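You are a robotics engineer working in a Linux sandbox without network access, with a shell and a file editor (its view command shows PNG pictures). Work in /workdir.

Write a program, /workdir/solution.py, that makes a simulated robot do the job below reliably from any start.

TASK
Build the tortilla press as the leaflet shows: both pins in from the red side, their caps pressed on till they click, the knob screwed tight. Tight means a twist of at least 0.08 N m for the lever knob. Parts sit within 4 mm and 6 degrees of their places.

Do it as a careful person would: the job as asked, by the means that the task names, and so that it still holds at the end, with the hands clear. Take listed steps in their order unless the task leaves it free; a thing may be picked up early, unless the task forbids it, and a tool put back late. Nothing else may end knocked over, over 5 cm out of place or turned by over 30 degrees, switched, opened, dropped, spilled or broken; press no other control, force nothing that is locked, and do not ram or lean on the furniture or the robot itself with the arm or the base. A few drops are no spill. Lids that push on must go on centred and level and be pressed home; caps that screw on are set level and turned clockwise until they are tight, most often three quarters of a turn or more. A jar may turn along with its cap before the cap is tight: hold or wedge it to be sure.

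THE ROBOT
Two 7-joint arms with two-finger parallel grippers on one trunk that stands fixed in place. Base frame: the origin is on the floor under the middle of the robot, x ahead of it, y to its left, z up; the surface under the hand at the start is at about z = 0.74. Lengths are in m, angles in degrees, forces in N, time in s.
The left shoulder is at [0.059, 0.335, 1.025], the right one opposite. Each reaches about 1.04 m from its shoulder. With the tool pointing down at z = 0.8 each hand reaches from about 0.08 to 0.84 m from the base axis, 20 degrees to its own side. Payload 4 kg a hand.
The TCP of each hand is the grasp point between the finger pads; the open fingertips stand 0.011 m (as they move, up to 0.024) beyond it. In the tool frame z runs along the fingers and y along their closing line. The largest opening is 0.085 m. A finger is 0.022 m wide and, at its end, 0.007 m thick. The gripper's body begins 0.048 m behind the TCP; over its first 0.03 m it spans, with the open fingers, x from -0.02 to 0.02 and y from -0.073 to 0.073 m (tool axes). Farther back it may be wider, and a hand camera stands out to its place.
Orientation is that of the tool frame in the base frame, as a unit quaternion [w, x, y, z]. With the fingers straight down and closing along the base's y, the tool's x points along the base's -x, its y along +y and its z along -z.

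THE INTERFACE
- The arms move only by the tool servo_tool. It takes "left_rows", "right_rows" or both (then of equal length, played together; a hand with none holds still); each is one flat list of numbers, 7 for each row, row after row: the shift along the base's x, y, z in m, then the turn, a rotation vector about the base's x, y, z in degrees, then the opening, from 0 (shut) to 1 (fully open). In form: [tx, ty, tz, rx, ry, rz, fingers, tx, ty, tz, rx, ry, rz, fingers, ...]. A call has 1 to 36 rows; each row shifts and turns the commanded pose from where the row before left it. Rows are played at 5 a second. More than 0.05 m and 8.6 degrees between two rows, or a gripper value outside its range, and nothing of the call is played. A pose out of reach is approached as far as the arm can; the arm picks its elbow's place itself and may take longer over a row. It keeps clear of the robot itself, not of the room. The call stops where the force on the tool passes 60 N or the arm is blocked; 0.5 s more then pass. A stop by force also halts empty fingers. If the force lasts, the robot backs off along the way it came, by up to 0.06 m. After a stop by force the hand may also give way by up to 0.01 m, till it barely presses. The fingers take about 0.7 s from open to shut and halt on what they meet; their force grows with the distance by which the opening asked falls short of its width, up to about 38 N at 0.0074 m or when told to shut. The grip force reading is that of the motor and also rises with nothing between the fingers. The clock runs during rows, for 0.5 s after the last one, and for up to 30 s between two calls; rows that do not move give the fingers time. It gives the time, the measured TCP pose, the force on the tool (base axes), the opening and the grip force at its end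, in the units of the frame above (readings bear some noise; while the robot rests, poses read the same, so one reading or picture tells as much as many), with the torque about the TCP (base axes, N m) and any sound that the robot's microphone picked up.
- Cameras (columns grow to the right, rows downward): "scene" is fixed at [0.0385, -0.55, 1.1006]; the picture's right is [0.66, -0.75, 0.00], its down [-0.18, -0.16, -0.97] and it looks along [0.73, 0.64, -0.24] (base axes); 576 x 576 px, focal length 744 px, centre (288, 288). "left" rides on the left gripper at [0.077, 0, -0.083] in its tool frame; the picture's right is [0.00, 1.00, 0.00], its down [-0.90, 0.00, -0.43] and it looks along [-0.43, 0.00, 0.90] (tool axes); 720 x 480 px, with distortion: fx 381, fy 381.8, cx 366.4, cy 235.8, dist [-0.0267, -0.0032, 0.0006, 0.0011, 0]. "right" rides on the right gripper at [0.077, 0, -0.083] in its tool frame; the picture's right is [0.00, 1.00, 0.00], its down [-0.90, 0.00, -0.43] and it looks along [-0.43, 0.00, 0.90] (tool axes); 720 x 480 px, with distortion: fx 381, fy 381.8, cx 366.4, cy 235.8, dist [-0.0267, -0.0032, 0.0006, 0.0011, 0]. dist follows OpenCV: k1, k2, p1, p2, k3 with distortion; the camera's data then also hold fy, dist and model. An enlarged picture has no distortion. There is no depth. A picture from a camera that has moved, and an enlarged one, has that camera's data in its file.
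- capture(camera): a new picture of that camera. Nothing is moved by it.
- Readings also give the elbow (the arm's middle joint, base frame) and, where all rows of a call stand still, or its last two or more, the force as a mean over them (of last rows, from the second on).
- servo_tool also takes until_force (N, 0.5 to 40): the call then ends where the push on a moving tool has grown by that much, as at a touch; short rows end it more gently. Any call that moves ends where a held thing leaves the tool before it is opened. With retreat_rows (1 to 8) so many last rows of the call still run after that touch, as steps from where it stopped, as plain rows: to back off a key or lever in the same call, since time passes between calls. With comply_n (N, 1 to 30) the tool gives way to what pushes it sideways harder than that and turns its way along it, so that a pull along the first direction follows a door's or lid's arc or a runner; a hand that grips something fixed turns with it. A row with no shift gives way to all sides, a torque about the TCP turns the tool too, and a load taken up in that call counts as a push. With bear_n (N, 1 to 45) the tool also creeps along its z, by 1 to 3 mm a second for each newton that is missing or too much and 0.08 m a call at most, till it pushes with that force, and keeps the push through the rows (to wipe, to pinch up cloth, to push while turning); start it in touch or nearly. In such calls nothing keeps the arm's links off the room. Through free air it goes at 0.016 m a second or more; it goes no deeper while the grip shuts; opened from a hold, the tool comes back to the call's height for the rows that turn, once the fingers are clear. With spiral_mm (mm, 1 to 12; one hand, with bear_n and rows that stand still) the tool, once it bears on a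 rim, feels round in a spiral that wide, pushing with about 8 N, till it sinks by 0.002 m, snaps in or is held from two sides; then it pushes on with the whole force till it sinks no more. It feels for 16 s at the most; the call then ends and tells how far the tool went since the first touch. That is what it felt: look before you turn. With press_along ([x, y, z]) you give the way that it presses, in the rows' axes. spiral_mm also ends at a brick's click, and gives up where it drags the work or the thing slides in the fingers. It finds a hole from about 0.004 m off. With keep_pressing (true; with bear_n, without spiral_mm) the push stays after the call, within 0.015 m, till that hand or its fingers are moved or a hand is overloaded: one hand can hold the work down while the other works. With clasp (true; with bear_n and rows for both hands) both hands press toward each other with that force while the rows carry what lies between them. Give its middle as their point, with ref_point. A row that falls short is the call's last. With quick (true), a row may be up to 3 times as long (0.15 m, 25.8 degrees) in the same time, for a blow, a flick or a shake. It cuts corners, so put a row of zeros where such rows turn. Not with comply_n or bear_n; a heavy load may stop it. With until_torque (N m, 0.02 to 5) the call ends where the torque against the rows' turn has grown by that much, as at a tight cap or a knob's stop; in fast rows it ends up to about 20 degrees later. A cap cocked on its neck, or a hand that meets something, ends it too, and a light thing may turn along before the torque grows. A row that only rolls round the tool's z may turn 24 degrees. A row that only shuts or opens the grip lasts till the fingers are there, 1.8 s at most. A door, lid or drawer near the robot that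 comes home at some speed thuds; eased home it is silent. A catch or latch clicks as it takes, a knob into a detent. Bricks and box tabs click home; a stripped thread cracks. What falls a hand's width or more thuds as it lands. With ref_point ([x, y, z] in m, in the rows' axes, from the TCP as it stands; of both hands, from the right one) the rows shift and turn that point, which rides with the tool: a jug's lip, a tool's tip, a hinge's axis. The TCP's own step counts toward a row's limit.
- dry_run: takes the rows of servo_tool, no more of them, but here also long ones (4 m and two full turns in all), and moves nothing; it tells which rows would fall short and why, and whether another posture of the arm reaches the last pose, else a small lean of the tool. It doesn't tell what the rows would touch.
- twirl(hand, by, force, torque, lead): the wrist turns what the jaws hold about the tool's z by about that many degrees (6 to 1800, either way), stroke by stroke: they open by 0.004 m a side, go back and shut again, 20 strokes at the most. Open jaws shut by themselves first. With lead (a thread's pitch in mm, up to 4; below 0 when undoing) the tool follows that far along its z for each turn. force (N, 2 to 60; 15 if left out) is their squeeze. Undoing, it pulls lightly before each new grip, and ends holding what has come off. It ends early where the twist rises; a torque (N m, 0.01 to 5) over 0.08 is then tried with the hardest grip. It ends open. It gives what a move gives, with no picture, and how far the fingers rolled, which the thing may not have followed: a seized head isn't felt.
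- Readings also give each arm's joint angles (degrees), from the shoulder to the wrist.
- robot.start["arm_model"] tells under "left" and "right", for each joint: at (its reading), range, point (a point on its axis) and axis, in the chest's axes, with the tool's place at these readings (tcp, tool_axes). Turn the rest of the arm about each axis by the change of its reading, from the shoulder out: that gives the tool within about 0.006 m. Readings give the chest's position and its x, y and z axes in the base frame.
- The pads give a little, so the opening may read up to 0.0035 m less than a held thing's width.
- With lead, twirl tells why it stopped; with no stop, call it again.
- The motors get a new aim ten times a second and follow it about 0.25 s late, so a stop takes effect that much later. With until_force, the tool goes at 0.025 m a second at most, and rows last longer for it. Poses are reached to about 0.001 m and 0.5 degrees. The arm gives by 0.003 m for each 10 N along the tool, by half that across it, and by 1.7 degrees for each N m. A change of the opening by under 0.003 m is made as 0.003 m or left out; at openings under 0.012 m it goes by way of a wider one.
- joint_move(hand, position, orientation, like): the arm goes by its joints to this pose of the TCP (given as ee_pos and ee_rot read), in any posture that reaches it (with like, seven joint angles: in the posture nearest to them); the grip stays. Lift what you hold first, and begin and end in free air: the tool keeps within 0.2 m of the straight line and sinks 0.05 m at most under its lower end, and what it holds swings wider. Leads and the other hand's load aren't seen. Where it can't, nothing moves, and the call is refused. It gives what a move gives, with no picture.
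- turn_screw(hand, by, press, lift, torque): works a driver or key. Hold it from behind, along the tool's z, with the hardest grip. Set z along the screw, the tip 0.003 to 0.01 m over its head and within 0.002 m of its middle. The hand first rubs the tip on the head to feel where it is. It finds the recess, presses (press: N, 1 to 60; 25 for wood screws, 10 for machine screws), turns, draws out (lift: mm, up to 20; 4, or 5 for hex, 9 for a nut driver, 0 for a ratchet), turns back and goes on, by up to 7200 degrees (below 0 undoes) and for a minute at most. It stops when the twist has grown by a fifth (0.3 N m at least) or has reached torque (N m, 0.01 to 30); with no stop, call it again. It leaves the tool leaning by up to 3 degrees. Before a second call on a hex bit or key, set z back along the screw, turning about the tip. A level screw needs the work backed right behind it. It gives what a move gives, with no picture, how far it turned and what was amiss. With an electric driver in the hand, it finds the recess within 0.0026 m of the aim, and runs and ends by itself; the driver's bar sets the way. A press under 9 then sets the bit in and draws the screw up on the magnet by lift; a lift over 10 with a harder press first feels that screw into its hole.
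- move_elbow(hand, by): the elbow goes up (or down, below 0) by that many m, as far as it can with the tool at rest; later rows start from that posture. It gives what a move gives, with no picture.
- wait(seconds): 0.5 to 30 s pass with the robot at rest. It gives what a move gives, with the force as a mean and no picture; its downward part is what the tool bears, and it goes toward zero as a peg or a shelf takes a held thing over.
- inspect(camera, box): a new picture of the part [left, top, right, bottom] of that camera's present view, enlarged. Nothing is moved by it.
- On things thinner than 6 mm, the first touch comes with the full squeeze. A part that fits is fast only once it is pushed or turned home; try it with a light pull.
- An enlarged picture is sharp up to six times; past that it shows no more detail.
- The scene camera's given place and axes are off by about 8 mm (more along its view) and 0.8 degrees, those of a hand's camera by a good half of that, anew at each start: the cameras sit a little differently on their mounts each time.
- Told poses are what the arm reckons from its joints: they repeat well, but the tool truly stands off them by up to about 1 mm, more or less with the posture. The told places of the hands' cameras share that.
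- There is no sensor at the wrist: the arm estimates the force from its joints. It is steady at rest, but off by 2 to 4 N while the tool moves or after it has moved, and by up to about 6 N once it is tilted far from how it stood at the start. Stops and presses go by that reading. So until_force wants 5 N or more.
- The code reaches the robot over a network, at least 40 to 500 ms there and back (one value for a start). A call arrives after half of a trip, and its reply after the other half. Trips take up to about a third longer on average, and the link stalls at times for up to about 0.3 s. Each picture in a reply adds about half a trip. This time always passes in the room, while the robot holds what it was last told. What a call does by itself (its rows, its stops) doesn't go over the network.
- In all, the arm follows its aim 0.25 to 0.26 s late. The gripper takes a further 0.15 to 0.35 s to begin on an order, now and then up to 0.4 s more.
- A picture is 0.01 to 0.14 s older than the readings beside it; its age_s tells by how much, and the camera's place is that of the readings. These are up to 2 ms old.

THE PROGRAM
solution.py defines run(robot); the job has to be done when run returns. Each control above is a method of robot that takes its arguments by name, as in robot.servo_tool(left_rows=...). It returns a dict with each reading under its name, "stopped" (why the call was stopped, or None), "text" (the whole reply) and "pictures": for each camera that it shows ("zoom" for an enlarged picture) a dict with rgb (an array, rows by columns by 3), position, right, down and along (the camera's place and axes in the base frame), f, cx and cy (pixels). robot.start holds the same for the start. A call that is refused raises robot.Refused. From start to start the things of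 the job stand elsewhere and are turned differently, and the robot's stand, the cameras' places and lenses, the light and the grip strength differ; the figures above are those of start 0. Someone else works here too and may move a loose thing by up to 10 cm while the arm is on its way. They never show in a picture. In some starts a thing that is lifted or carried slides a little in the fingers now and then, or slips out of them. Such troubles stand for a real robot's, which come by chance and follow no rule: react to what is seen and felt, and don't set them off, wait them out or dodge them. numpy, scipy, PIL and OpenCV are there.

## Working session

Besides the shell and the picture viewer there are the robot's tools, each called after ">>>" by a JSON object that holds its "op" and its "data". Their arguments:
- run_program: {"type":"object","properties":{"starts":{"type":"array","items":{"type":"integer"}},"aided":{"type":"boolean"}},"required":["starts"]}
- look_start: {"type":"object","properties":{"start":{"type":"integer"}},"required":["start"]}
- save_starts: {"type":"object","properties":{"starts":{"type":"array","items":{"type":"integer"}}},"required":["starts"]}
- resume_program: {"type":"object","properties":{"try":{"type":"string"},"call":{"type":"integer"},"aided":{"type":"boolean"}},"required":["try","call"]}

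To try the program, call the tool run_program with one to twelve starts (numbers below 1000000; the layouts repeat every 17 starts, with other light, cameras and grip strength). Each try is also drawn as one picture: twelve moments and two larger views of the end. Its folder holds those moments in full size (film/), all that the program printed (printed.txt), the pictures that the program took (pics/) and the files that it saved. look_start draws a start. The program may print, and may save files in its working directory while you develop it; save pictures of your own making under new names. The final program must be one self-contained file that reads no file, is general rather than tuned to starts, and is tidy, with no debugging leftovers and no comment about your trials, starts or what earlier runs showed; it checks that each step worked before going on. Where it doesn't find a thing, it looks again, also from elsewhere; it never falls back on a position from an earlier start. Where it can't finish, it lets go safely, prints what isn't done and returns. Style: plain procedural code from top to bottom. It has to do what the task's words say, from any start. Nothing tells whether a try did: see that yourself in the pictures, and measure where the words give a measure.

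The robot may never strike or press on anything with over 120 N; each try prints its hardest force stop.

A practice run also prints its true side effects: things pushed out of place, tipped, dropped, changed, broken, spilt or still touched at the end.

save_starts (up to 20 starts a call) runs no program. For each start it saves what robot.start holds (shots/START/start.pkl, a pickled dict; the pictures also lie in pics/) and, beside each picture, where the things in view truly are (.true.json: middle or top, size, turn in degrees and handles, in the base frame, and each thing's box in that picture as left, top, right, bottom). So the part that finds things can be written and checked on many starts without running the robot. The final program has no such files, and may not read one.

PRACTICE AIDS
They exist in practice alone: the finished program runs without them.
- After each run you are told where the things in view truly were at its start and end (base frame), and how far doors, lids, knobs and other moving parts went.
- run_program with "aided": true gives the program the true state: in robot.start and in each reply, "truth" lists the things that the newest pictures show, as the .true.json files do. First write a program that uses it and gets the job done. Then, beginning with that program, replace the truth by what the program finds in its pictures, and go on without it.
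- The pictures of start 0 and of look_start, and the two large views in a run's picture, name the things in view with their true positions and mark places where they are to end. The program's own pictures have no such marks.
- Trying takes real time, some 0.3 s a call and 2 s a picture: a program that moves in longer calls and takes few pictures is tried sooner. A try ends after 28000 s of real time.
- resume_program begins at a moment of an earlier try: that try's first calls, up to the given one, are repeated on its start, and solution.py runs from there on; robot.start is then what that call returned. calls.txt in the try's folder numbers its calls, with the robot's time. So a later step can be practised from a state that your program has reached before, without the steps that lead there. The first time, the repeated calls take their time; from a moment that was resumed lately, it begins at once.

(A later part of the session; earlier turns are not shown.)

View /workdir/pics/m1.png

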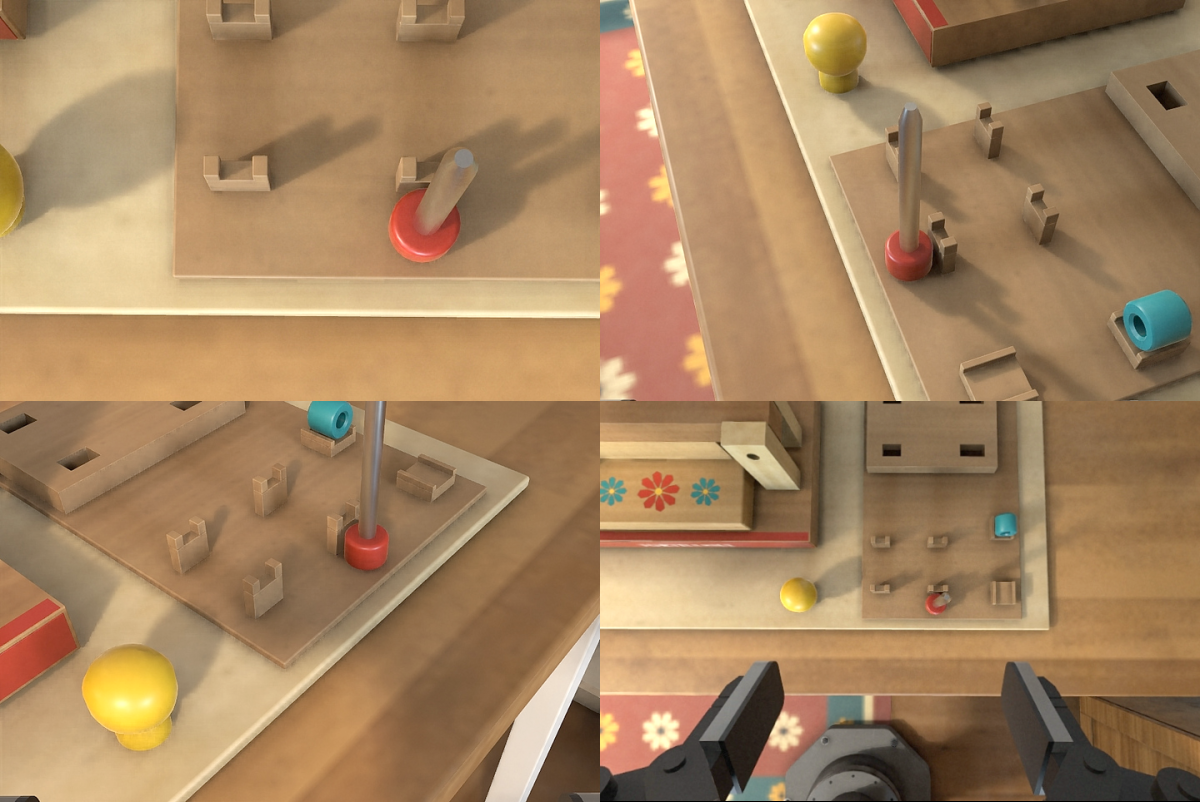

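```bash
cd /workdir && ls && wc -l src/* && cat build.sh && cat src/1_model.py
```

```text
__pycache__
a.txt
b.txt
bp.py
bp2.py
build.sh
capdrops.py
dev.py
devlib.py
drops.py
e1.py
e10.py
e11.py
e2.py
e24.py
e3.py
e4.py
e5.py
e6.py
e7.py
e8.py
e9.py
ed.py
ev.sh
final_038.py
final_043.py
geo.pkl
geo_fit.py
last.sh
lib0.py
lib1.py
mc_cap.pkl
mc_pin.pkl
mixdrops.py
mont.py
pics
rs.py
runs
shots
show.py
slipstat.py
solution.py
src
src_019
src_020
src_023
src_024
src_025
src_025b
src_029
src_030
src_033
src_037
src_038
src_039
src_043
src_044
src_045
src_049
start0
t1.py
t2.py
t_56.py
t_75.py
t_82.py
t_c.py
t_c2.py
t_cal.py
t_cal2.py
t_cal3.py
t_cal4.py
t_cal5.py
t_cb.py
t_ci.py
t_cr.py
t_e.py
t_g.py
t_g2.py
t_h.py
t_h2.py
t_j.py
t_jo.py
t_kp.py
t_l.py
t_l2.py
t_l3.py
t_leaf.py
t_mc.py
t_mc2.py
t_mc3.py
t_p.py
t_p2.py
t_p3.py
t_p4.py
t_res.py
t_s.py
t_s2.py
t_sl.py
t_survey.py
t_t.py
t_trk.py
t_w.py
tab.py
v.py
  396 src/1_model.py
  368 src/2_vision.py
  246 src/3_motion.py
  280 src/4_finding.py
  214 src/5_planning.py
  406 src/6_steps.py
 1910 total
cd /workdir; cat src/[0-9]_*.py > solution.py; for f in "$@"; do cat $f >> solution.py; done; python -m py_compile solution.py
"""Build the tortilla press as its leaflet shows.

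Lengths are in mm and angles in degrees; a pose is a 4 x 4 matrix.  The hand cameras find every
part by matching its edges and paint.  While one hand sets a part the other watches, so that the
part's seat in the fingers is measured against the press before it goes in.
"""
from contextlib import suppress
from functools import lru_cache, reduce
from itertools import product

import cv2
import numpy as np
from scipy.spatial import ConvexHull
from scipy.spatial.transform import Rotation


class Trouble(Exception):
    """A step did not go as planned."""


class Moved(Trouble):
    """A part is no longer where it was."""


# ---------------------------------------------------------------- poses

def shift(x=0.0, y=0.0, z=0.0):
    pose = np.eye(4)
    pose[:3, 3] = x, y, z
    return pose


def turn(x=0.0, y=0.0, z=0.0):
    pose = np.eye(4)
    pose[:3, :3] = Rotation.from_rotvec([x, y, z], degrees=True).as_matrix()
    return pose


def turn_of(pose):
    return Rotation.from_matrix(pose[:3, :3]).as_rotvec(degrees=True)


def placed(pose, position):
    pose = pose.copy()
    pose[:3, 3] = position
    return pose


def apply(pose, points):
    return np.asarray(points, float) @ pose[:3, :3].T + pose[:3, 3]


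def difference(start, goal):
    return np.r_[goal[:3, 3] - start[:3, 3], turn_of(goal @ inv(start))]


def stepped(pose, step):
    return placed(turn(*step[3:]) @ pose, pose[:3, 3] + step[:3])


def heading(pose):
    return np.degrees(np.arctan2(pose[1, 0], pose[0, 0]))


AHEAD, UP = np.array([1.0, 0.0, 0.0]), np.array([0.0, 0.0, 1.0])
inv = np.linalg.inv
norm = np.linalg.norm


# ---------------------------------------------------------------- shapes of the kit and the hand

def line(a, b):
    """Samples along an edge: rows of point and direction."""
    a, b = np.array(a, float), np.array(b, float)
    count = int(np.clip(norm(b - a) / 3, 4, 24))
    along = (np.arange(count)[:, None] + 0.7) / (count + 0.4)
    return np.c_[a + along * (b - a), np.tile((b - a) / norm(b - a), (count, 1))]


def oblong(x, y, z, half_x, half_y):
    corners = [(x + i * half_x, y + j * half_y, z) for i, j in ((-1, -1), (1, -1), (1, 1), (-1, 1))]
    return np.vstack([line(corners[i - 1], corners[i]) for i in range(4)])


def ring(centre, radius, axis=2, count=20):
    angle = np.linspace(0, 2 * np.pi, count, endpoint=False)[:, None]
    u, v = np.eye(3)[(axis + 1) % 3], np.eye(3)[(axis + 2) % 3]
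    return np.c_[centre + radius * (np.cos(angle) * u + np.sin(angle) * v), np.cos(angle) * v - np.sin(angle) * u]


def block(xs, ys, zs):
    """The corners of a box."""
    return np.array([(x, y, z) for x in xs for y in ys for z in zs], float)


def block_edges(corners):
    """The edges of a box, drawn in a little for their rounding."""
    corners = corners - 0.15 * np.sign(corners - corners.mean(0))
    return np.vstack([line(corners[i], corners[i | bit]) for i in range(8) for bit in (1, 2, 4) if not i & bit])


def lathe(profile):
    """The corners of a convex turned piece; the profile lists heights with their radii."""
    return np.vstack([ring((0, 0, z), radius, count=16)[:, :3] for z, radius in profile])


def shape(solids, edges, paint=(), profiles=()):
    """Convex solids for hiding and touching, edges and turned outlines for matching, spots of paint."""
    solids = list(solids) + [lathe(profile) for profile in profiles]
    return {
        'corners': solids,
        'planes': [np.unique(ConvexHull(corners).equations.round(5), axis=0) for corners in solids],
        'edges': np.vstack(edges) if edges else np.zeros((0, 6)),
        'profiles': profiles,
        'spots': np.vstack([points[:, :3] for _, points in paint]) if paint else np.zeros((0, 3)),
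        'colours': np.array([colour for colour, points in paint for _ in points], int),
    }


RED, TEAL, YELLOW, DARK = range(4)
BORE = 4.45


def bore(x, y, z):
    """The two mouths of a hole that runs along x through a part 2 x thick: edges and dark spots."""
    return ([ring((side, y, z), BORE, 0) for side in (-x, x)],
            [(DARK, ring((side, y, z), 1.5, 0, 4)) for side in (-x, x)])


def base_shape():
    """The origin is the middle of the top face; the red side faces -x."""
    body = block((-80, 80), (-125, 125), (-26, 0))
    mortises = [(x, y, half) for x in (-21, 21) for y, half in ((98, 9.25), (-98, 12.25))]
    edges = [line((x, -123, 0), (x, 123, 0)) for x in (-79, -71, 79.85)]
    edges += [line((-70, y, 0), (80, y, 0)) for y in (-124.85, 124.85)]
    edges += [oblong(x, y, 0, 6.15, half) for x, y, half in mortises]
    paint = [(RED, line((-75, -120, 0), (-75, 120, 0)))]
    paint += [(DARK, ring((x, y, 0), 3, count=4)) for x, y, _ in mortises]
    return shape([body], edges, paint)


def post_shape(height, hole, tenon):
    """The origin is the middle of the shoulder, with the tenon below it."""
    body = block((-9, 9), (-16, 16), (0, height))
    peg = np.vstack([block((-6, 6), (-tenon, tenon), (-13.7, 0)),
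                     block((-4.5, 4.5), (1.5 - tenon, tenon - 1.5), (-16,))])
    rims, spots = bore(9, 0, hole)
    flanks = [line((x, y, -13.7), (x, y, 0)) for x in (-5.9, 5.9) for y in (0.1 - tenon, tenon - 0.1)]
    tip = [oblong(0, 0, -13.7, 5.9, tenon - 0.1), oblong(0, 0, -15.9, 4.5, tenon - 1.5)]
    return shape([body, peg], [block_edges(body)] + flanks + tip + rims, spots)


def plate_shape():
    """The origin is the middle of the slab's underside; the rib's hole is towards +y."""
    slab = block((-70, 70), (-75, 75), (0, 20))
    rib = block((-11, 11), (-65.5, 107.7), (20, 48))
    rims, spots = bore(11, 92.8, 34)
    flowers = [(RED if y == 0 else TEAL, ring((x, y, 20), 12 if y == 0 else 8, count=8))
               for x in (-41.3, 41.3) for y in (-41.7, 0, 41.7)]
    return shape([slab, rib], [block_edges(slab), block_edges(rib)] + rims, spots + flowers)


def lever_shape():
    """The origin is the middle of the underside; the hole is towards -y and the stud towards +y."""
    bar = block((-11, 11), (-130.4, 130.4), (0, 24))
    rims, spots = bore(11, -114.8, 12)
    stud = lathe([(24, 3), (36, 3)]) + (0, STUD, 0)
    return shape([bar, stud], [block_edges(bar), ring((0, STUD, 35.3), 2.7, count=10)] + rims, spots)


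def pin_shape():
    """The origin is under the head; z runs to the tip."""
    paint = [(RED, ring((0, 0, z), 10, count=12)) for z in (-10, -4)] + [(RED, ring((0, 0, -14), 5, count=6))]
    edges = [ring((0, 0, -13.6), 9.5), ring((0, 0, -0.3), 9.7), ring((0, 0, 75), 1.7, count=8)]
    return shape([], edges, paint, [[(-14, 8.6), (-12.6, 10), (-1, 10), (0, 9)], [(0, 3.7), (70, 3.7), (75, 1.8)]])


def cap_shape():
    """The origin is the middle of the mouth; z runs to the closed end."""
    paint = [(TEAL, ring((0, 0, z), radius, count=10)) for z, radius in ((0, 7.5), (4, 10), (13, 10), (18, 4))]
    edges = [ring((0, 0, 0), 9.3), ring((0, 0, 0), 4.6, count=12), ring((0, 0, 16), 9.95), ring((0, 0, 18), 8)]
    return shape([], edges, paint, [[(0, 9.3), (0.8, 10), (16, 10), (18, 8)]])


def knob_shape():
    """The origin is the middle of the foot."""
    head = [(10, 8.9), (15.6, 14.2), (20.7, 15.8), (27.7, 15.8), (33, 12.2), (35.8, 5.3), (36, 0.5)]
    paint = [(YELLOW, ring((0, 0, z), radius, count=10)) for z, radius in ((4, 10.2), (24, 15.8), (31, 13.6), (35, 7))]
    return shape([], [ring((0, 0, 0), 10.2)], paint, [[(0, 10.2), (5.8, 10.2), (10, 8.9)], head])


def holder_shape():
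    """The origin is the middle of the underside."""
    tray = block((-122, 122), (-80, 80), (0, 4))
    stand = block((27.5, 117.5), (-55, 75), (4, 18))
    cradles = [block((x, x + 5), (y - 8, y + 8), (4, 23)) for x in (-97, -49) for y in (59, 4)]
    cradles += [block((x - 2, x + 20), (-72, -50), (4, 13)) for x in (-104.8, -39.5)]
    return shape([tray, stand] + cradles, [oblong(0, 0, 4, 122, 80), block_edges(stand)])


def board_shape():
    """The board under the kit, on its table; the origin lies under the base's middle."""
    return shape([block((-162, 100), (-360, 360), (-40, 0)), block((-400, 400), (-700, 700), (-60, -8))], [])


def leaflet_shape():
    """The room in which the leaflet leans back from its foot."""
    return shape([np.vstack([block((0, 135), (-400, 400), (-8,)), block((125, 135), (-400, 400), (260,))])], [])


def fingertip(width):
    """How far the fingertips stand beyond the TCP at this opening."""
    return min(24.0, np.sqrt(57.15 ** 2 - (width / 2 - 5.1) ** 2) - 32)


@lru_cache(maxsize=None)
def hand_shape(width):
    """The hand in its tool frame; the camera is the last solid."""
    tip, inner = fingertip(width), width / 2
    solids = []
    for side in (-1, 1):
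        mirror = np.array([1, side, 1])
        solids.append(block((-11, 11), (inner, inner + 7.5), (tip - 38, tip)) * mirror)
        solids.append(np.vstack([block((-11, 11), (inner + 5, inner + 12), (tip - 18,)),
                                 block((-14, 14), (inner + 3, inner + 21), (tip - 40,)),
                                 block((-14, 14), (inner + 4, inner + 32), (tip - 62,))]) * mirror)
        solids.append(np.vstack([block((-19, 19), (inner + 2, inner + 30), (tip - 50,)),
                                 block((-19, 19), (5, max(66, inner + 31)), (-88,))]) * mirror)
    solids.append(np.vstack([block((-22, 22), (-30, 30), (-55,)), lathe([(-85, 42), (-140, 44)])]))
    solids.append(lathe([(-140, 48), (-330, 48)]))
    solids.append(block((-72, -30), (-18, 18), (-130, -80)))
    solids.append(block((40, 100), (-20, 20), (-125, -76)))
    return shape(solids, [])


BOARD = 748     # the height of the board's top
STUD = 114.5    # from the lever's middle to its stud
SHAPES = {
    'board': board_shape(), 'leaflet': leaflet_shape(), 'base': base_shape(), 'holder': holder_shape(),
    'short post': post_shape(47, 34, 9), 'tall post': post_shape(76, 60, 12),
    'plate': plate_shape(), 'lever': lever_shape(), 'pin': pin_shape(), 'cap': cap_shape(), 'knob': knob_shape(),
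}
ALONG_X = turn(y=90)

# The seats of the holder, and the places of the parts on the base (the knob's is on the lever).
SEATS = {
    'short post 1': shift(100, 50, 22), 'short post 2': shift(45, 50, 22),
    'tall post 1': shift(100, -30, 22), 'tall post 2': shift(45, -30, 22),
    'pin 1': shift(-100, 59, 22) @ ALONG_X, 'pin 2': shift(-100, 4, 22) @ ALONG_X,
    'cap 1': shift(-104.8, -61, 20) @ ALONG_X, 'cap 2': shift(-39.5, -61, 20) @ ALONG_X,
}
PLACES = {
    'short post 1': shift(21, 98, 0), 'short post 2': shift(-21, 98, 0),
    'tall post 1': shift(21, -98, 0), 'tall post 2': shift(-21, -98, 0),
    'plate': shift(0, 5.2, 0), 'lever': shift(0, 16.8, 48), 'knob': shift(0, STUD, 24),
    'pin 1': shift(-30, 98, 34) @ ALONG_X, 'pin 2': shift(-30, -98, 60) @ ALONG_X,
    'cap 1': shift(31, 98, 34) @ ALONG_X, 'cap 2': shift(31, -98, 60) @ ALONG_X,
}

# How much a part may shift and turn in its seat or place, in its own axes.
PLAY = {
    'short post': [0.25, 0.25, 0.15, 0.6, 0.6, 0.8], 'tall post': [0.25, 0.25, 0.15, 0.6, 0.6, 0.8],
    'plate': [1, 1.5, 0.15, 0.1, 0.1, 1], 'lever': [1, 1.5, 0.3, 0.2, 0.3, 1], 'knob': [0.3, 0.3, 1, 0.5, 0.5, 1],
    'pin': [0.5, 0.5, 1.5, 0.5, 0.5, 1], 'cap': [0.5, 0.5, 1.5, 0.5, 0.5, 1],
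}

# The ways in which a part comes to rest on a flat top.
POST_RESTS = [turn(y=90), turn(x=90), turn()]
RESTS = {
    'short post': POST_RESTS, 'tall post': POST_RESTS, 'plate': [turn()],
    'lever': [turn(), turn(y=90), turn(y=-90), turn(x=90)],
    'pin': [turn(y=95)], 'cap': [turn(y=90), turn(), turn(x=180)], 'knob': [turn(), turn(y=78)],
}


def kind(name):
    return name.rstrip(' 12')


def carrier_of(name):
    return 'lever' if name == 'knob' else 'base'


def hull_of(name):
    return np.vstack(SHAPES[kind(name)]['corners'])


def centre_of(name):
    """The middle of a part, in its own axes."""
    return (hull_of(name).min(axis=0) + hull_of(name).max(axis=0)) / 2


def centred(name, pose, point):
    """A part turned as in this pose, with its middle at a point."""
    return shift(*point - apply(pose, centre_of(name))) @ pose


def spins(name):
    """The turns about its own z that leave a part looking the same."""
    step = 12 if SHAPES[kind(name)]['profiles'] else 180 if 'post' in name else 360
    return [turn(z=angle) for angle in range(0, 360, step)]


# ---------------------------------------------------------------- what is known of the scene

HANDS = ('left', 'right')
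parts = {}       # name -> (what it rides on: None, a hand or another part; its pose on that)
readings = {}    # the robot's newest readings
openings = {}    # hand -> the opening last asked of it
aims = {}        # hand -> the pose last asked of it
cameras = {}     # hand -> its camera's lens and told place on the tool
mounts = {}      # hand -> how its camera truly sits, against that told place
arms = {}        # hand -> the pivot, the axis and the reading of its first six joints at the start
zeros = {}       # hand -> by how much those joints truly stand off their readings
fastened = []    # the parts that have been felt or heard to go home
mounted = []     # and those that have then been seen in their places
barred = []      # hands with tool poses that have not served for the part in question


def told(hand):
    """The tool's pose as the arm reckons it."""
    w, x, y, z = readings[hand + '_ee_rot']
    pose = shift(*np.array(readings[hand + '_ee_pos']) * 1000)
    pose[:3, :3] = Rotation.from_quat([x, y, z, w]).as_matrix()
    return pose


@lru_cache(maxsize=64)
def joints(hand, angles):
    """The pivots and the axes of an arm's first six joints at these readings."""
    pose, found = np.eye(4), []
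    for (pivot, axis, start), angle in zip(arms[hand], angles):
        found.append((apply(pose, pivot), pose[:3, :3] @ axis))
        pose = pose @ shift(*pivot) @ turn(*axis * (angle - start)) @ shift(*-pivot)
    return np.array(found).transpose(1, 0, 2)


def posture(hand):
    return joints(hand, tuple(readings[hand + '_joint angles']))


def bend(posture, angles):
    """How a hand moves when the joints of its arm turn by these small angles."""
    pivots, axes = posture
    return shift(*np.radians(angles) @ np.cross(pivots, axes)) @ turn(*angles @ axes)


def tool(hand):
    return bend(posture(hand), zeros[hand]) @ told(hand)


def width(hand):
    return readings[hand + '_grip_width'] * 1000


def where(name):
    if name is None:
        return np.eye(4)
    if name in HANDS:
        return tool(name)
    parent, pose = parts[name]
    return where(parent) @ pose


def corners_of(name, pose=None, margin=0):
    """The corners of a box round a part."""
    points = apply(where(name) if pose is None else pose, hull_of(name))
    return block(*zip(points.min(axis=0) - margin, points.max(axis=0) + margin))


def middle_of(name):
    return corners_of(name).mean(axis=0)


def put(name, pose, parent=None):
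    parts[name] = (parent, inv(where(parent)) @ pose)


def move_to(name, pose):
    put(name, pose, parts[name][0])


def resting():
    """The parts of the kit that no hand holds."""
    return [name for name in parts if name != 'board' and parts[name][0] not in HANDS]


def place_of(name):
    return where(carrier_of(name)) @ PLACES[name]


def family(name):
    """A part with all that rides on it."""
    return [name] + [member for child in parts if parts[child][0] == name for member in family(child)]
```

```bash
cd /workdir && cat src/4_finding.py
```

```text
# ---------------------------------------------------------------- finding and measuring

SURE = 0.62                             # the agreement from which a part counts as seen
FLAT = [5, 5, 0.4, 0.1, 0.1, 3]         # how far a part that stands on the board may be off
LOOSE = [6, 6, 6, 8, 8, 8]              # and one that has fallen


def leeway(name, normal, off_plane, tilt):
    """How far a part may be off that slides and turns freely only in the plane with this normal."""
    share = (normal @ where(name)[:3, :3]) ** 2
    return np.r_[3 + (off_plane - 3) * share, tilt + (4 - tilt) * share]


def held_leeway(name):
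    return leeway(name, tool(parts[name][0])[:3, 1], 0.6, 0.6)


def levelled(name):
    """The pose of the base or the holder, set square on the board."""
    return shift(*where(name)[:2, 3], BOARD + (26 if name == 'base' else 0)) @ turn(z=heading(where(name)))


def turned(pose, angles):
    """A pose turned about the upright through its origin by each of these angles."""
    return [placed(turn(z=angle) @ pose, pose[:3, 3]) for angle in angles]


def wake(robot):
    """Note the arms and the cameras, and turn both hands so that their cameras are on the far side."""
    heed(robot.start)
    for hand in HANDS:
        model = robot.start['arm_model'][hand]
        pivots = (np.array(model['point']) + readings['chest position']) * 1000
        arms[hand] = list(zip(pivots, np.array(model['axis']), model['at']))[:6]
        openings[hand], zeros[hand] = 85, np.zeros(6)
    for hand in HANDS:
        shot = prepare(robot.start['pictures'][hand], hand)
        cameras[hand] = {key: shot[key] for key in ('hand', 'lens', 'size', 'jitter')}
        cameras[hand]['place'] = inv(tool(hand)) @ shot['place']
    play(robot, {hand: steps_along(hand, [shift(480, 300 * side, 1030) @ aim(0, -80 * side)])
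                 for hand, side in SIDES.items()})


def overviews(robot):
    """Pairs of pictures of the whole table top, each pair from another place."""
    for x, y, tilt in ((680, 190, 25), (640, 250, 45), (740, 160, 25)):
        play(robot, {hand: steps_along(hand, [facing(hand, (x, 30 + y * side, BOARD), tilt, 0, 340)])
                     for hand, side in SIDES.items()}, rest=1)
        yield [look(robot, hand) for hand in HANDS]


def calibrate(robot, shots):
    """Measure how the cameras sit and how the joints stand off, from pictures of the base from several sides."""
    base, shots = levelled('base'), list(shots)
    for hand in HANDS:
        park(robot, other_hand(hand))
        for tilt, azimuth in ((70, 0), (74, 70), (45, 90)):
            travel(robot, hand, facing(hand, base[:3, 3], tilt, -SIDES[hand] * azimuth, 300))
            shots.append(look(robot, hand))
    poses = [shift(z=z) @ pose for pose in turned(base, (-2, -1, 0, 1, 2)) for z in (-9, -4.5, 0, 4.5, 9)]
    spread, good = [6, 6, 6, 0.7, 0.7, 1.5], []
    for shot in shots:
        settle([shot], 'base', search([shot], 'base', poses, 30, 3), spread)
        if settle([shot], 'base', [where('base')], spread) > 0.72:
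            shot['jitter'] = inv(camera(shot)) @ base @ inv(where('base')) @ camera(shot)
            good.append(shot)
    put('base', base)
    if any(sum(shot['hand'] == hand for shot in good) < 3 for hand in HANDS):
        raise Trouble('the base is not seen well enough to check the cameras')
    fit(good, {'base': [8, 8, 0.2, 0.05, 0.05, 2]}, calibrate=True)
    if any(norm(shot['jitter'][:3, 3]) > 2.5 for shot in good):
        raise Trouble('the pictures of the base do not agree')


def survey(robot):
    """Find the base, check the cameras on it, and find the rest of the kit round it."""
    parts.clear()
    for hand in HANDS:
        mounts[hand], zeros[hand] = np.eye(4), np.zeros(6)
    put('base', shift(700, 0, BOARD + 26))
    poses = tiled(turned(where('base'), range(-21, 22, 3)), 120, 240)
    for shots in overviews(robot):
        candidates = search(shots, 'base', poses, 60, 5)
        if any(settle([shot], 'base', candidates, [5, 5, 5, 0.3, 0.3, 3]) > SURE for shot in shots):
            break
    else:
        raise Trouble('the base is not found')
    put('board', levelled('base') @ shift(z=-26))
    calibrate(robot, shots)
    put('board', levelled('base') @ shift(z=-26))
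    fresh = overviews(robot)
    for name in ('holder', 'plate', 'lever', 'knob'):
        put(name, where('board'))
        parts.update({seated: ('holder', seat) for seated, seat in SEATS.items() if name == 'holder'})
        poses = tiled(turned(where('board'), (0,) if name == 'knob' else (-6, -3, 0, 3, 6)), 120, 360)
        while settle(shots, name, search(shots, name, poses, 60, 4, keep=8), FLAT) < SURE:
            shots = next(fresh, None)
            if shots is None:
                raise Trouble(f'the {name} is not found')


def root_of(name):
    """The base or the holder, where a part rides on one of them."""
    return next((root for root in ('base', 'holder') if name in family(root)), None)


def track(shots, root, far=False):
    """Measure where the base or the holder stands now, searching far if asked; whether it is seen."""
    before, last = dict(parts), levelled(root)
    for name in mounted:
        if name not in ('plate', 'lever'):
            put(name, place_of(name), carrier_of(name))
    searches = [(0.88, turned(last, range(-2, 3)), 9, 1.5), (0.75, turned(last, range(-12, 13, 2)), 40, 3)]
    if far:
        searches.append((SURE, tiled(turned(last, range(-30, 31, 3)), 120, 120), 60, 5))
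    score = settle(shots, root, [last], FLAT)
    for enough, poses, reach, step in searches:
        if score < enough:
            candidates = [levelled(root)] + search(shots, root, poses, reach, step, keep=4)
            score = settle(shots, root, candidates, FLAT, favour=0)
    if score < SURE:
        parts.update(before)
    return score >= SURE


def still_there(shots, name, place=None):
    """Measure a resting part afresh, near where it was or in the place that it should have; whether it is there."""
    before, root = dict(parts), root_of(name)
    if root and place is None:
        track(shots, root)
    candidates = [raised(where(name), by) for by in (0, -2, 2)]
    candidates += search(shots, name, turned(where(name), (-4, 0, 4)), 10, 1.5, keep=2)
    if place is None:
        score = settle(shots, name, candidates, leeway(name, UP, 0.8, 0.3), favour=0.08)
    else:
        score = settle(shots, name, [place] + candidates, leeway(name, UP, 1.5, 1.5), favour=0.08)
    if score < SURE:
        parts.update(before)
    return score >= SURE


def look_round(robot, point, box=None):
    """Pictures of a place from above and from two sides, enlarged round the box if one is given."""
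    near, far = HANDS if point[1] >= 0 else HANDS[::-1]
    shots = []
    for hand, tilt, azimuth in ((near, 30, 0), (near, 60, 70), (far, 66, 50), (near, 66, 0), (near, 48, 30),
                                (near, 60, -40)):
        pose = facing(hand, point, tilt, -SIDES[hand] * azimuth, 300)
        within = stretch(hand, pose) < 715 and abs(wrist(pose)[1]) < 750
        if len(shots) < 3 and within and gap(hand_bodies(hand, pose, 85), standing()) > 15:
            park(robot, other_hand(hand))
            openings[hand] = 85
            travel(robot, hand, pose)
            shots.append(look(robot, hand, box))
    return shots


def vacant(name, poses, ignoring=()):
    """Those of a part's poses that nothing else takes up."""
    things = standing(but=dict.fromkeys((name, 'leaflet', *ignoring)))
    return [pose for pose in poses if gap(bodies([(pose, SHAPES[kind(name)])]), things) > -6]


def nests(name):
    """The poses in which a part is held by others: its place, and the free seats of the holder that fit it."""
    seats = [where('holder') @ seat for other, seat in SEATS.items() if kind(other) == kind(name)]
    return [place_of(name)] + vacant(name, seats, ignoring=['holder'])


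def hunt(shots, name, point, reach, lean):
    """The likeliest poses within reach of a point for a part that lies, stands or leans by about so much."""
    dice = np.random.default_rng(0)
    step = np.clip(np.degrees(12 / np.ptp(hull_of(name), axis=0).max()), 3, 15)
    # Close by, each side of the part is tried raised; further off, one side by chance.
    sides = [turn(x=lean), turn(y=lean), turn(x=-lean), turn(y=-lean)][:4 if lean else 1]
    poses = [centred(name, turn(z=yaw) @ side @ rest, point) for rest in RESTS[kind(name)]
             for yaw in np.arange(0, 360, step) for side in (sides if reach <= 60 else dice.choice(sides, 1))]
    poses = tiled(poses, reach - 60, reach - 60) if reach > 60 else poses
    candidates = search(shots, name, poses, min(reach, 60), 4 if reach > 20 else 2, keep=10, heights=relief(name))
    for spread in (1.5 * step, 0.7 * step):
        poses = [centred(name, turn(*dice.normal(0, spread, 3)) @ pose, apply(pose, centre_of(name)))
                 for pose in candidates for _ in range(15)]
        candidates = vacant(name, search(shots, name, candidates + poses, 9, 3, axes=np.eye(3), keep=8))
    return candidates


def righted(name):
    """The pose of a part, turned by as little as it takes into one of its ways of resting."""
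    pose, point = where(name), apply(where(name), centre_of(name))
    ups = [(pose @ spin @ inv(rest))[:3, 2] for rest in RESTS[kind(name)] for spin in spins(name)]
    up = max(ups, key=lambda up: up[2])
    return centred(name, turn(*np.degrees(np.cross(up, UP))) @ pose, point)


def lookalikes(name):
    """A part's pose, then those in which it fills much the same room: end for end, and the lever on each side."""
    pivot = shift(z=12) if name == 'lever' else shift(*centre_of(name))
    rolls = range(0, 360, 90) if name == 'lever' else (0,)
    poses = [where(name) @ pivot @ turn(x=flip) @ turn(y=roll) @ inv(pivot) for flip in (0, 180) for roll in rolls]
    return poses[:1] + vacant(name, poses[1:])


def confirm(robot, name):
    """Look closely from three sides at a part that is roughly found, and settle how it lies; whether it is there."""
    point = apply(where(name), centre_of(name))
    shots = look_round(robot, point, corners_of(name, margin=25))
    score = settle(shots, name, lookalikes(name), LOOSE, favour=0)
    for lean, enough in ((0, 0.9), (14, 0.75), (28, 0.7)):
        if score < enough:
            settle(shots, name, [where(name)] + hunt(shots, name, point, 18, lean), LOOSE, favour=0)
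            score = settle(shots, name, lookalikes(name), LOOSE, favour=0)
    leaning = where(name)
    move_to(name, righted(name))
    if settle(shots, name, [where(name)], leeway(name, UP, 2, 0.3)) < score - 0.04:
        move_to(name, leaning)
    twins = [other for other in parts if other != name and kind(other) == kind(name)]
    return score > 0.68 and all(norm(middle_of(name) - middle_of(twin)) > 6 for twin in twins)


def guesses(shots, name, point):
    """Sets of poses for a lost part: as it was or in a nest, slid aside, any way round a point, or rolled far off."""
    yield [where(name)] + nests(name)
    poses = tiled(turned(where(name), range(-12, 13, 3)), 120, 120)
    yield vacant(name, search(shots, name, poses, 60, 4, heights=relief(name)))
    for reach, lean in ((60, 0), (60, 14), (60, 28), (180, 0), (60, 42), (180, 14), (180, 28)):
        yield hunt(shots, name, point, reach, lean)
    if SHAPES[kind(name)]['profiles']:
        poses = [centred(name, turn(z=yaw) @ rest, apply(where('board'), (40, 0, 20)))
                 for rest in RESTS[kind(name)] for yaw in range(0, 360, 45)]
        for pose in search(shots, name, tiled(poses, 240, 600), 60, 5, keep=3, heights=relief(name)):
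            yield hunt(shots, name, apply(pose, centre_of(name)), 40, 0)


def refresh(shots, point, lost):
    """Measure afresh the loose parts round a point, since a falling one may have pushed them aside."""
    for name in resting():
        loose = parts[name][0] is None and name not in ('base', 'holder', lost)
        if loose and norm(middle_of(name) - point) < 200 and not still_there(shots, name):
            last = where(name)
            if settle(shots, name, [last] + hunt(shots, name, middle_of(name), 50, 0), LOOSE) < SURE:
                move_to(name, last)


def find_again(robot, name):
    """Look for a part that has fallen or been moved: where it was, round about, and all over the table."""
    root, ruled_out = root_of(name), []
    likely = 0.5 if SHAPES[kind(name)]['profiles'] else SURE
    spots = [(-30, 0, 0), (-30, -260, 0), (-30, 260, 0), (110, -130, 0), (110, 130, 0)]
    lost_at = middle_of(name)
    for point in [lost_at] + sorted(apply(where('board'), spots), key=lambda spot: norm(spot - lost_at)):
        point = np.r_[point[:2], BOARD + 20]
        shots = look_round(robot, point)
        for carrier in ('base', 'holder'):
            track(shots, carrier, far=carrier == root)
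        refresh(shots, point, name)
        put(name, where(name))
        last = where(name)
        for poses in guesses(shots, name, point):
            poses = [pose for pose in poses if all(apart(name, pose, other) > 25 for other in ruled_out)]
            if poses and settle(shots, name, poses, LOOSE) > likely:
                ruled_out.append(where(name))
                if confirm(robot, name):
                    return
            put(name, last)
    raise Trouble(f'the {name} is not found again')


def measure_held(shots, name):
    """Measure how a part sits in the fingers, where it can only slide and turn between the pads."""
    hand, seat = parts[name]
    pose = tool(hand)
    pads = pose @ shift(z=12)
    poses = [pads @ turn(y=angle) @ inv(pads) @ where(name) for angle in range(-24, 25, 4)]
    candidates = [where(name)] + search(shots, name, poses, 18, 1.5, axes=pose[:3, [0, 2]].T, keep=3)
    if settle(shots, name, candidates, held_leeway(name), favour=0.08) > SURE:
        return True
    parts[name] = (hand, seat)
    return False
```

```bash
cd /workdir && cat src/5_planning.py
```

```text
# ---------------------------------------------------------------- choosing a grip

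# Where a part can be pinched, the usual spot first: the spot, along which of its axes, and the width there.
ACROSS_X, ACROSS_Y, ACROSS_Z = turn(z=-90), turn(), turn(x=90)
POST_SIDES = ((ACROSS_Y, 32), (ACROSS_X, 18))
PINCHES = {
    'short post': [((0, 0, z), *side) for side in POST_SIDES for z in (33, 22, 9)]
                  + [((0, 0, -15), ACROSS_Y, 18), ((0, 0, 15.5), ACROSS_Z, 63)],
    'tall post': [((0, 0, z), *side) for side in POST_SIDES for z in (62, 48, 28, 9)] + [((0, 0, -15), ACROSS_Y, 24)],
    'plate': [((0, y, 38), ACROSS_X, 22) for y in (4.5, -20, 30)],
    'lever': [((0, y, 12), *side) for side in ((ACROSS_X, 22), (ACROSS_Z, 24)) for y in (-50, 0, 40)],
    'pin': [((0, 0, z), ACROSS_Y, size) for z, size in ((-13.7, 20), (-7, 20), (20, 7), (45, 7))],
    'cap': [((0, 0, z), ACROSS_Y, 20) for z in (18.2, 12, 5)] + [((4, 0, 9), ACROSS_Z, 18)],
    'knob': [((0, 0, 24), ACROSS_Y, 31), ((3, 0, 18), ACROSS_Z, 36)],
}
# Pinches from rim to rim, for a part that lies askew between others.
SKEWED = {
    'cap': [((0, 0, 9), turn(x=angle), 26) for angle in (-66, -45, -24, 24, 45, 66)],
    'knob': [((0, 0, 22), turn(x=angle), 34) for angle in (-60, -30, 30, 60)],
}
# The usual grip: the hand, its tilt and how far the fingertips pass the spot; last, by how much
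# the tilt may differ in a grip that is to set the part.
USUAL = {
    'short post': ('right', 38, 12, 100), 'tall post': ('right', 25, 12, 100),
    'plate': ('left', 12, 12, 45), 'lever': ('left', 25, 4, 45),
    'pin': ('right', 115, 5, 35), 'cap': ('right', 110, 1.1, 20), 'knob': ('left', 0, 17, 0),
}
# The way that a part comes from, in the base's axes; how far out it first meets the press, and where it first halts.
WAYS = {
    'short post': (UP, 16, 36), 'tall post': (UP, 16, 36), 'plate': (UP, 27, 87), 'lever': (UP, 28, 48),
    'pin': (-AHEAD, 75, 95), 'cap': (AHEAD, 14, 28), 'knob': (UP, 12, 32),
}
# Flat tops on which a part can be set down to take it another way.
SHELVES = [('base', (-25, 0, 0)), ('board', (-120, 20, 0)), ('board', (-25, 240, 0)), ('board', (-120, 212, 0))]
SLACK, TIGHT = 12, 6    # by how much the fingers open round a part, and where there is little room


@lru_cache(maxsize=None)
def grips(name, rough=False):
    """The ways to hold a part, the usual one first; rough ones include those askew and off the pads' middle."""
    usual_hand, usual_tilt, usual_depth, lean = USUAL[kind(name)]
    pinches, offsets = PINCHES[kind(name)], (0,)
    if rough:
        pinches, offsets = pinches + SKEWED.get(kind(name), []), (-6, 0, 6)
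    ways = [(usual_hand, 0, usual_tilt, usual_depth, 0)]
    ways += product(HANDS, range(len(pinches)), range(-165, 181, 15), (12, 6, 1), offsets)
    found = []
    for hand, index, tilt, depth, offset in ways:
        spot, across, size = pinches[index]
        square = index < len(PINCHES[kind(name)])
        found.append({'hand': hand, 'size': size, 'give': 2.5 if square else 9,
                      'sets': abs(tilt - usual_tilt) <= lean and across is not ACROSS_Z,
                      'cost': min(index, 5) + (abs(offset) - depth) / 3,
                      'pose': shift(*spot) @ across @ aim(tilt) @ shift(offset, 0, depth - fingertip(size))})
    return found


def drawn_back(pose, corners, by):
    """A tool pose drawn back from a part: upwards between the pads, or straight back where the part towers over it."""
    way = -pose[:3, 2] if corners[:, 2].max() > pose[2, 3] + 75 else UP - pose[:3, 1] * pose[2, 1]
    return shift(*by * way / norm(way)) @ pose


def way_out(name, by):
    return shift(*where('base')[:3, :3] @ WAYS[kind(name)][0] * by)


def angle_between(poses, other):
    return np.degrees(np.arccos(np.clip(((poses[..., :3, :3] * other[:3, :3]).sum(axis=(-1, -2)) - 1) / 2, -1, 1)))


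def awkwardness(hand, poses):
    """How ill these tool poses suit an arm; infinite for those that are not to be used."""
    cost = angle_between(poses, EASY_AIMS[hand]) / 30 + 15 * abs(poses[:, 2, 1]) + 4 * poses[:, 2, 2]
    cost += np.maximum(stretch(hand, poses) - 690, 0) / 10
    usable = (poses[:, 2, 2] < -0.45) & (abs(poses[:, 2, 1]) < 0.62) & (stretch(hand, poses) < 728)
    return np.where(usable, cost, np.inf)


def as_drawn():
    """The exact places of the mounted parts, into which they yield when they are pushed."""
    return {name: place_of(name) for name in mounted}


def is_barred(hand, pose):
    return any(side == hand and norm(difference(pose, bad) / (110, 110, 110, 9, 9, 9)) < 1 for side, bad in barred)


def holds(name, pose, choices, slack=SLACK, least=0.5, setting=False, tries=6):
    """For each grip that has room and reach with a part in this pose: its cost, its two tool poses and the slack."""
    far = {other: None for other in parts if other != 'board' and norm(middle_of(other) - pose[:3, 3]) > 260}
    changes = far | (as_drawn() if setting else {})
    things, others = standing(but=changes | {name: pose}), standing(but=changes | {name: None})
    turns, corners, found = np.array(spins(name)), corners_of(name, pose), {}
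    for index, grip in enumerate(choices):
        costs = awkwardness(grip['hand'], pose @ turns @ grip['pose'])
        for best in np.argsort(costs)[:tries]:
            if costs[best] == np.inf or (setting and not grip['sets']):
                break
            there = pose @ turns[best] @ grip['pose']
            if is_barred(grip['hand'], there):
                continue
            before = way_out(name, WAYS[kind(name)][2]) @ there if setting else drawn_back(there, corners, 30)
            form = hand_shape(grip['size'] + slack)
            room = gap(bodies([(there, form)]), things)
            if (room > least and stretch(grip['hand'], before) < 734 and gap(bodies([(before, form)]), things) > least
                    and gap(bodies([(there, hand_shape(grip['size'] - 4))]), others) > least - 1.5):
                cost = costs[best] + max(0, 5 - room) + SLACK - slack
                found[index] = (cost, turns[best] @ grip['pose'], there, slack)
                break
    return found


def squared(name, pose):
    """A turned piece's pose spun until its y lies level; any other part's pose as it is."""
    if not SHAPES[kind(name)]['profiles']:
        return pose
    reference = (AHEAD if abs(pose[2, 2]) > 0.95 else -UP) @ pose[:3, :3]
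    return pose @ turn(z=np.degrees(np.arctan2(reference[1], reference[0])))


def stopovers(name):
    """Free poses in which a part can rest on the way, each with its cost."""
    things = standing(but={name: None})
    for (rank, (top, spot)), (shakiness, rest) in product(enumerate(SHELVES), enumerate(RESTS[kind(name)])):
        point = apply(where(top), spot)
        for yaw in range(0, 360, 45):
            pose = centred(name, turn(z=yaw) @ rest, point)
            pose = raised(pose, point[2] - apply(pose, hull_of(name))[:, 2].min())
            if gap(bodies([(raised(pose, 7), SHAPES[kind(name)])]), things) > 6:
                yield rank + 5 * shakiness, pose


def link(choices, one, other):
    """The best grip that serves in two poses, with no greater turn than a wrist makes easily: its cost and number."""
    turns = {index: angle_between(one[index][2], other[index][2]) for index in one if index in other}
    return min(((choices[index]['cost'] + one[index][0] + other[index][0] + angle / 30, index)
                for index, angle in turns.items() if angle < 140), default=(np.inf, None))


def best_move(choices, here, targets):
    """The cheapest move from these holds to one of the targets (a cost, a stopover and its holds), or None."""
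    costs = [cost + link(choices, here, there)[0] for cost, _, there in targets]
    if min(costs, default=np.inf) == np.inf:
        return None
    _, stopover, there = targets[np.argmin(costs)]
    index = link(choices, here, there)[1]
    _, start, _, slack = here[index]
    return {**choices[index], 'start': start, 'slack': slack, 'end': there[index][1], 'stopover': stopover}


def resting_holds(name, choices):
    return [(cost, pose, holds(name, pose, choices)) for cost, pose in stopovers(name)]


def rescue(name):
    """A move that only gets a part out of a tight spot and down on a flat top, or None.

    A grip that has to squeeze in between things gets a single chance.
    """
    rough = grips(name, rough=True)
    for least in (0.5,) if barred else (0.5, -4):
        found = holds(name, where(name), rough, TIGHT, least, tries=20)
        best = sorted(found, key=lambda index: rough[index]['cost'] + found[index][0])[:40]
        choices = [rough[index] for index in best]
        move = best_move(choices, dict(enumerate(found[index] for index in best)), resting_holds(name, choices))
        if move:
            return move
    return None


def way_to_drag(name):
    """How shut fingers can draw a part to where it is easier to grip: the hand, its pose on the top, and the slide."""
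    points = apply(where(name), hull_of(name))
    top = points[points[:, 2] > points[:, 2].max() - 1].mean(axis=0)
    others, options = standing(but={name: None}), []
    for length, angle in product((12, 22), range(0, 360, 30)):
        slide = shift(*apply(turn(z=angle), length * AHEAD))
        if not vacant(name, [slide @ where(name)]):
            continue
        then = holds(name, slide @ where(name), grips(name), TIGHT, least=-4).values()
        toil = min((hold[0] for hold in then), default=40)
        for hand, tilt, azimuth in product(HANDS, (0, 25), range(-90, 91, 30)):
            pose = placed(aim(tilt, azimuth), top) @ shift(z=-fingertip(0))
            if gap(bodies([(end, hand_shape(0)) for end in (pose, slide @ pose)]), others) > 1:
                options.append((toil + tilt / 10 + awkwardness(hand, pose[None])[0], hand, pose, slide))
    cost, *way = min(options, key=lambda option: option[0], default=(np.inf,))
    if cost == np.inf:
        raise Trouble(f'no grip is found for the {name}')
    return way


def plan(name):
    """The next move that gets a part to its place, or None.

    It is a grip, with the tool's pose on the part at the start and at the end, and the pose in which
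    the part is to rest on the way (None if it goes straight in).
    """
    for choices in (grips(name)[:1], grips(name)):
        here = holds(name, where(name), choices, TIGHT) | holds(name, where(name), choices)
        targets = [(0, None, holds(name, place_of(name), choices, TIGHT, least=-2, setting=True))]
        move = best_move(choices, here, targets)
        if move:
            return move
    stops = resting_holds(name, choices) if here else []
    for _ in range(3):
        targets = [(cost + min((rest + link(choices, held, then)[0] for rest, _, then in targets), default=np.inf),
                    pose, held) for cost, pose, held in stops]
        move = best_move(choices, here, targets)
        if move:
            return move
    return rescue(name)
```

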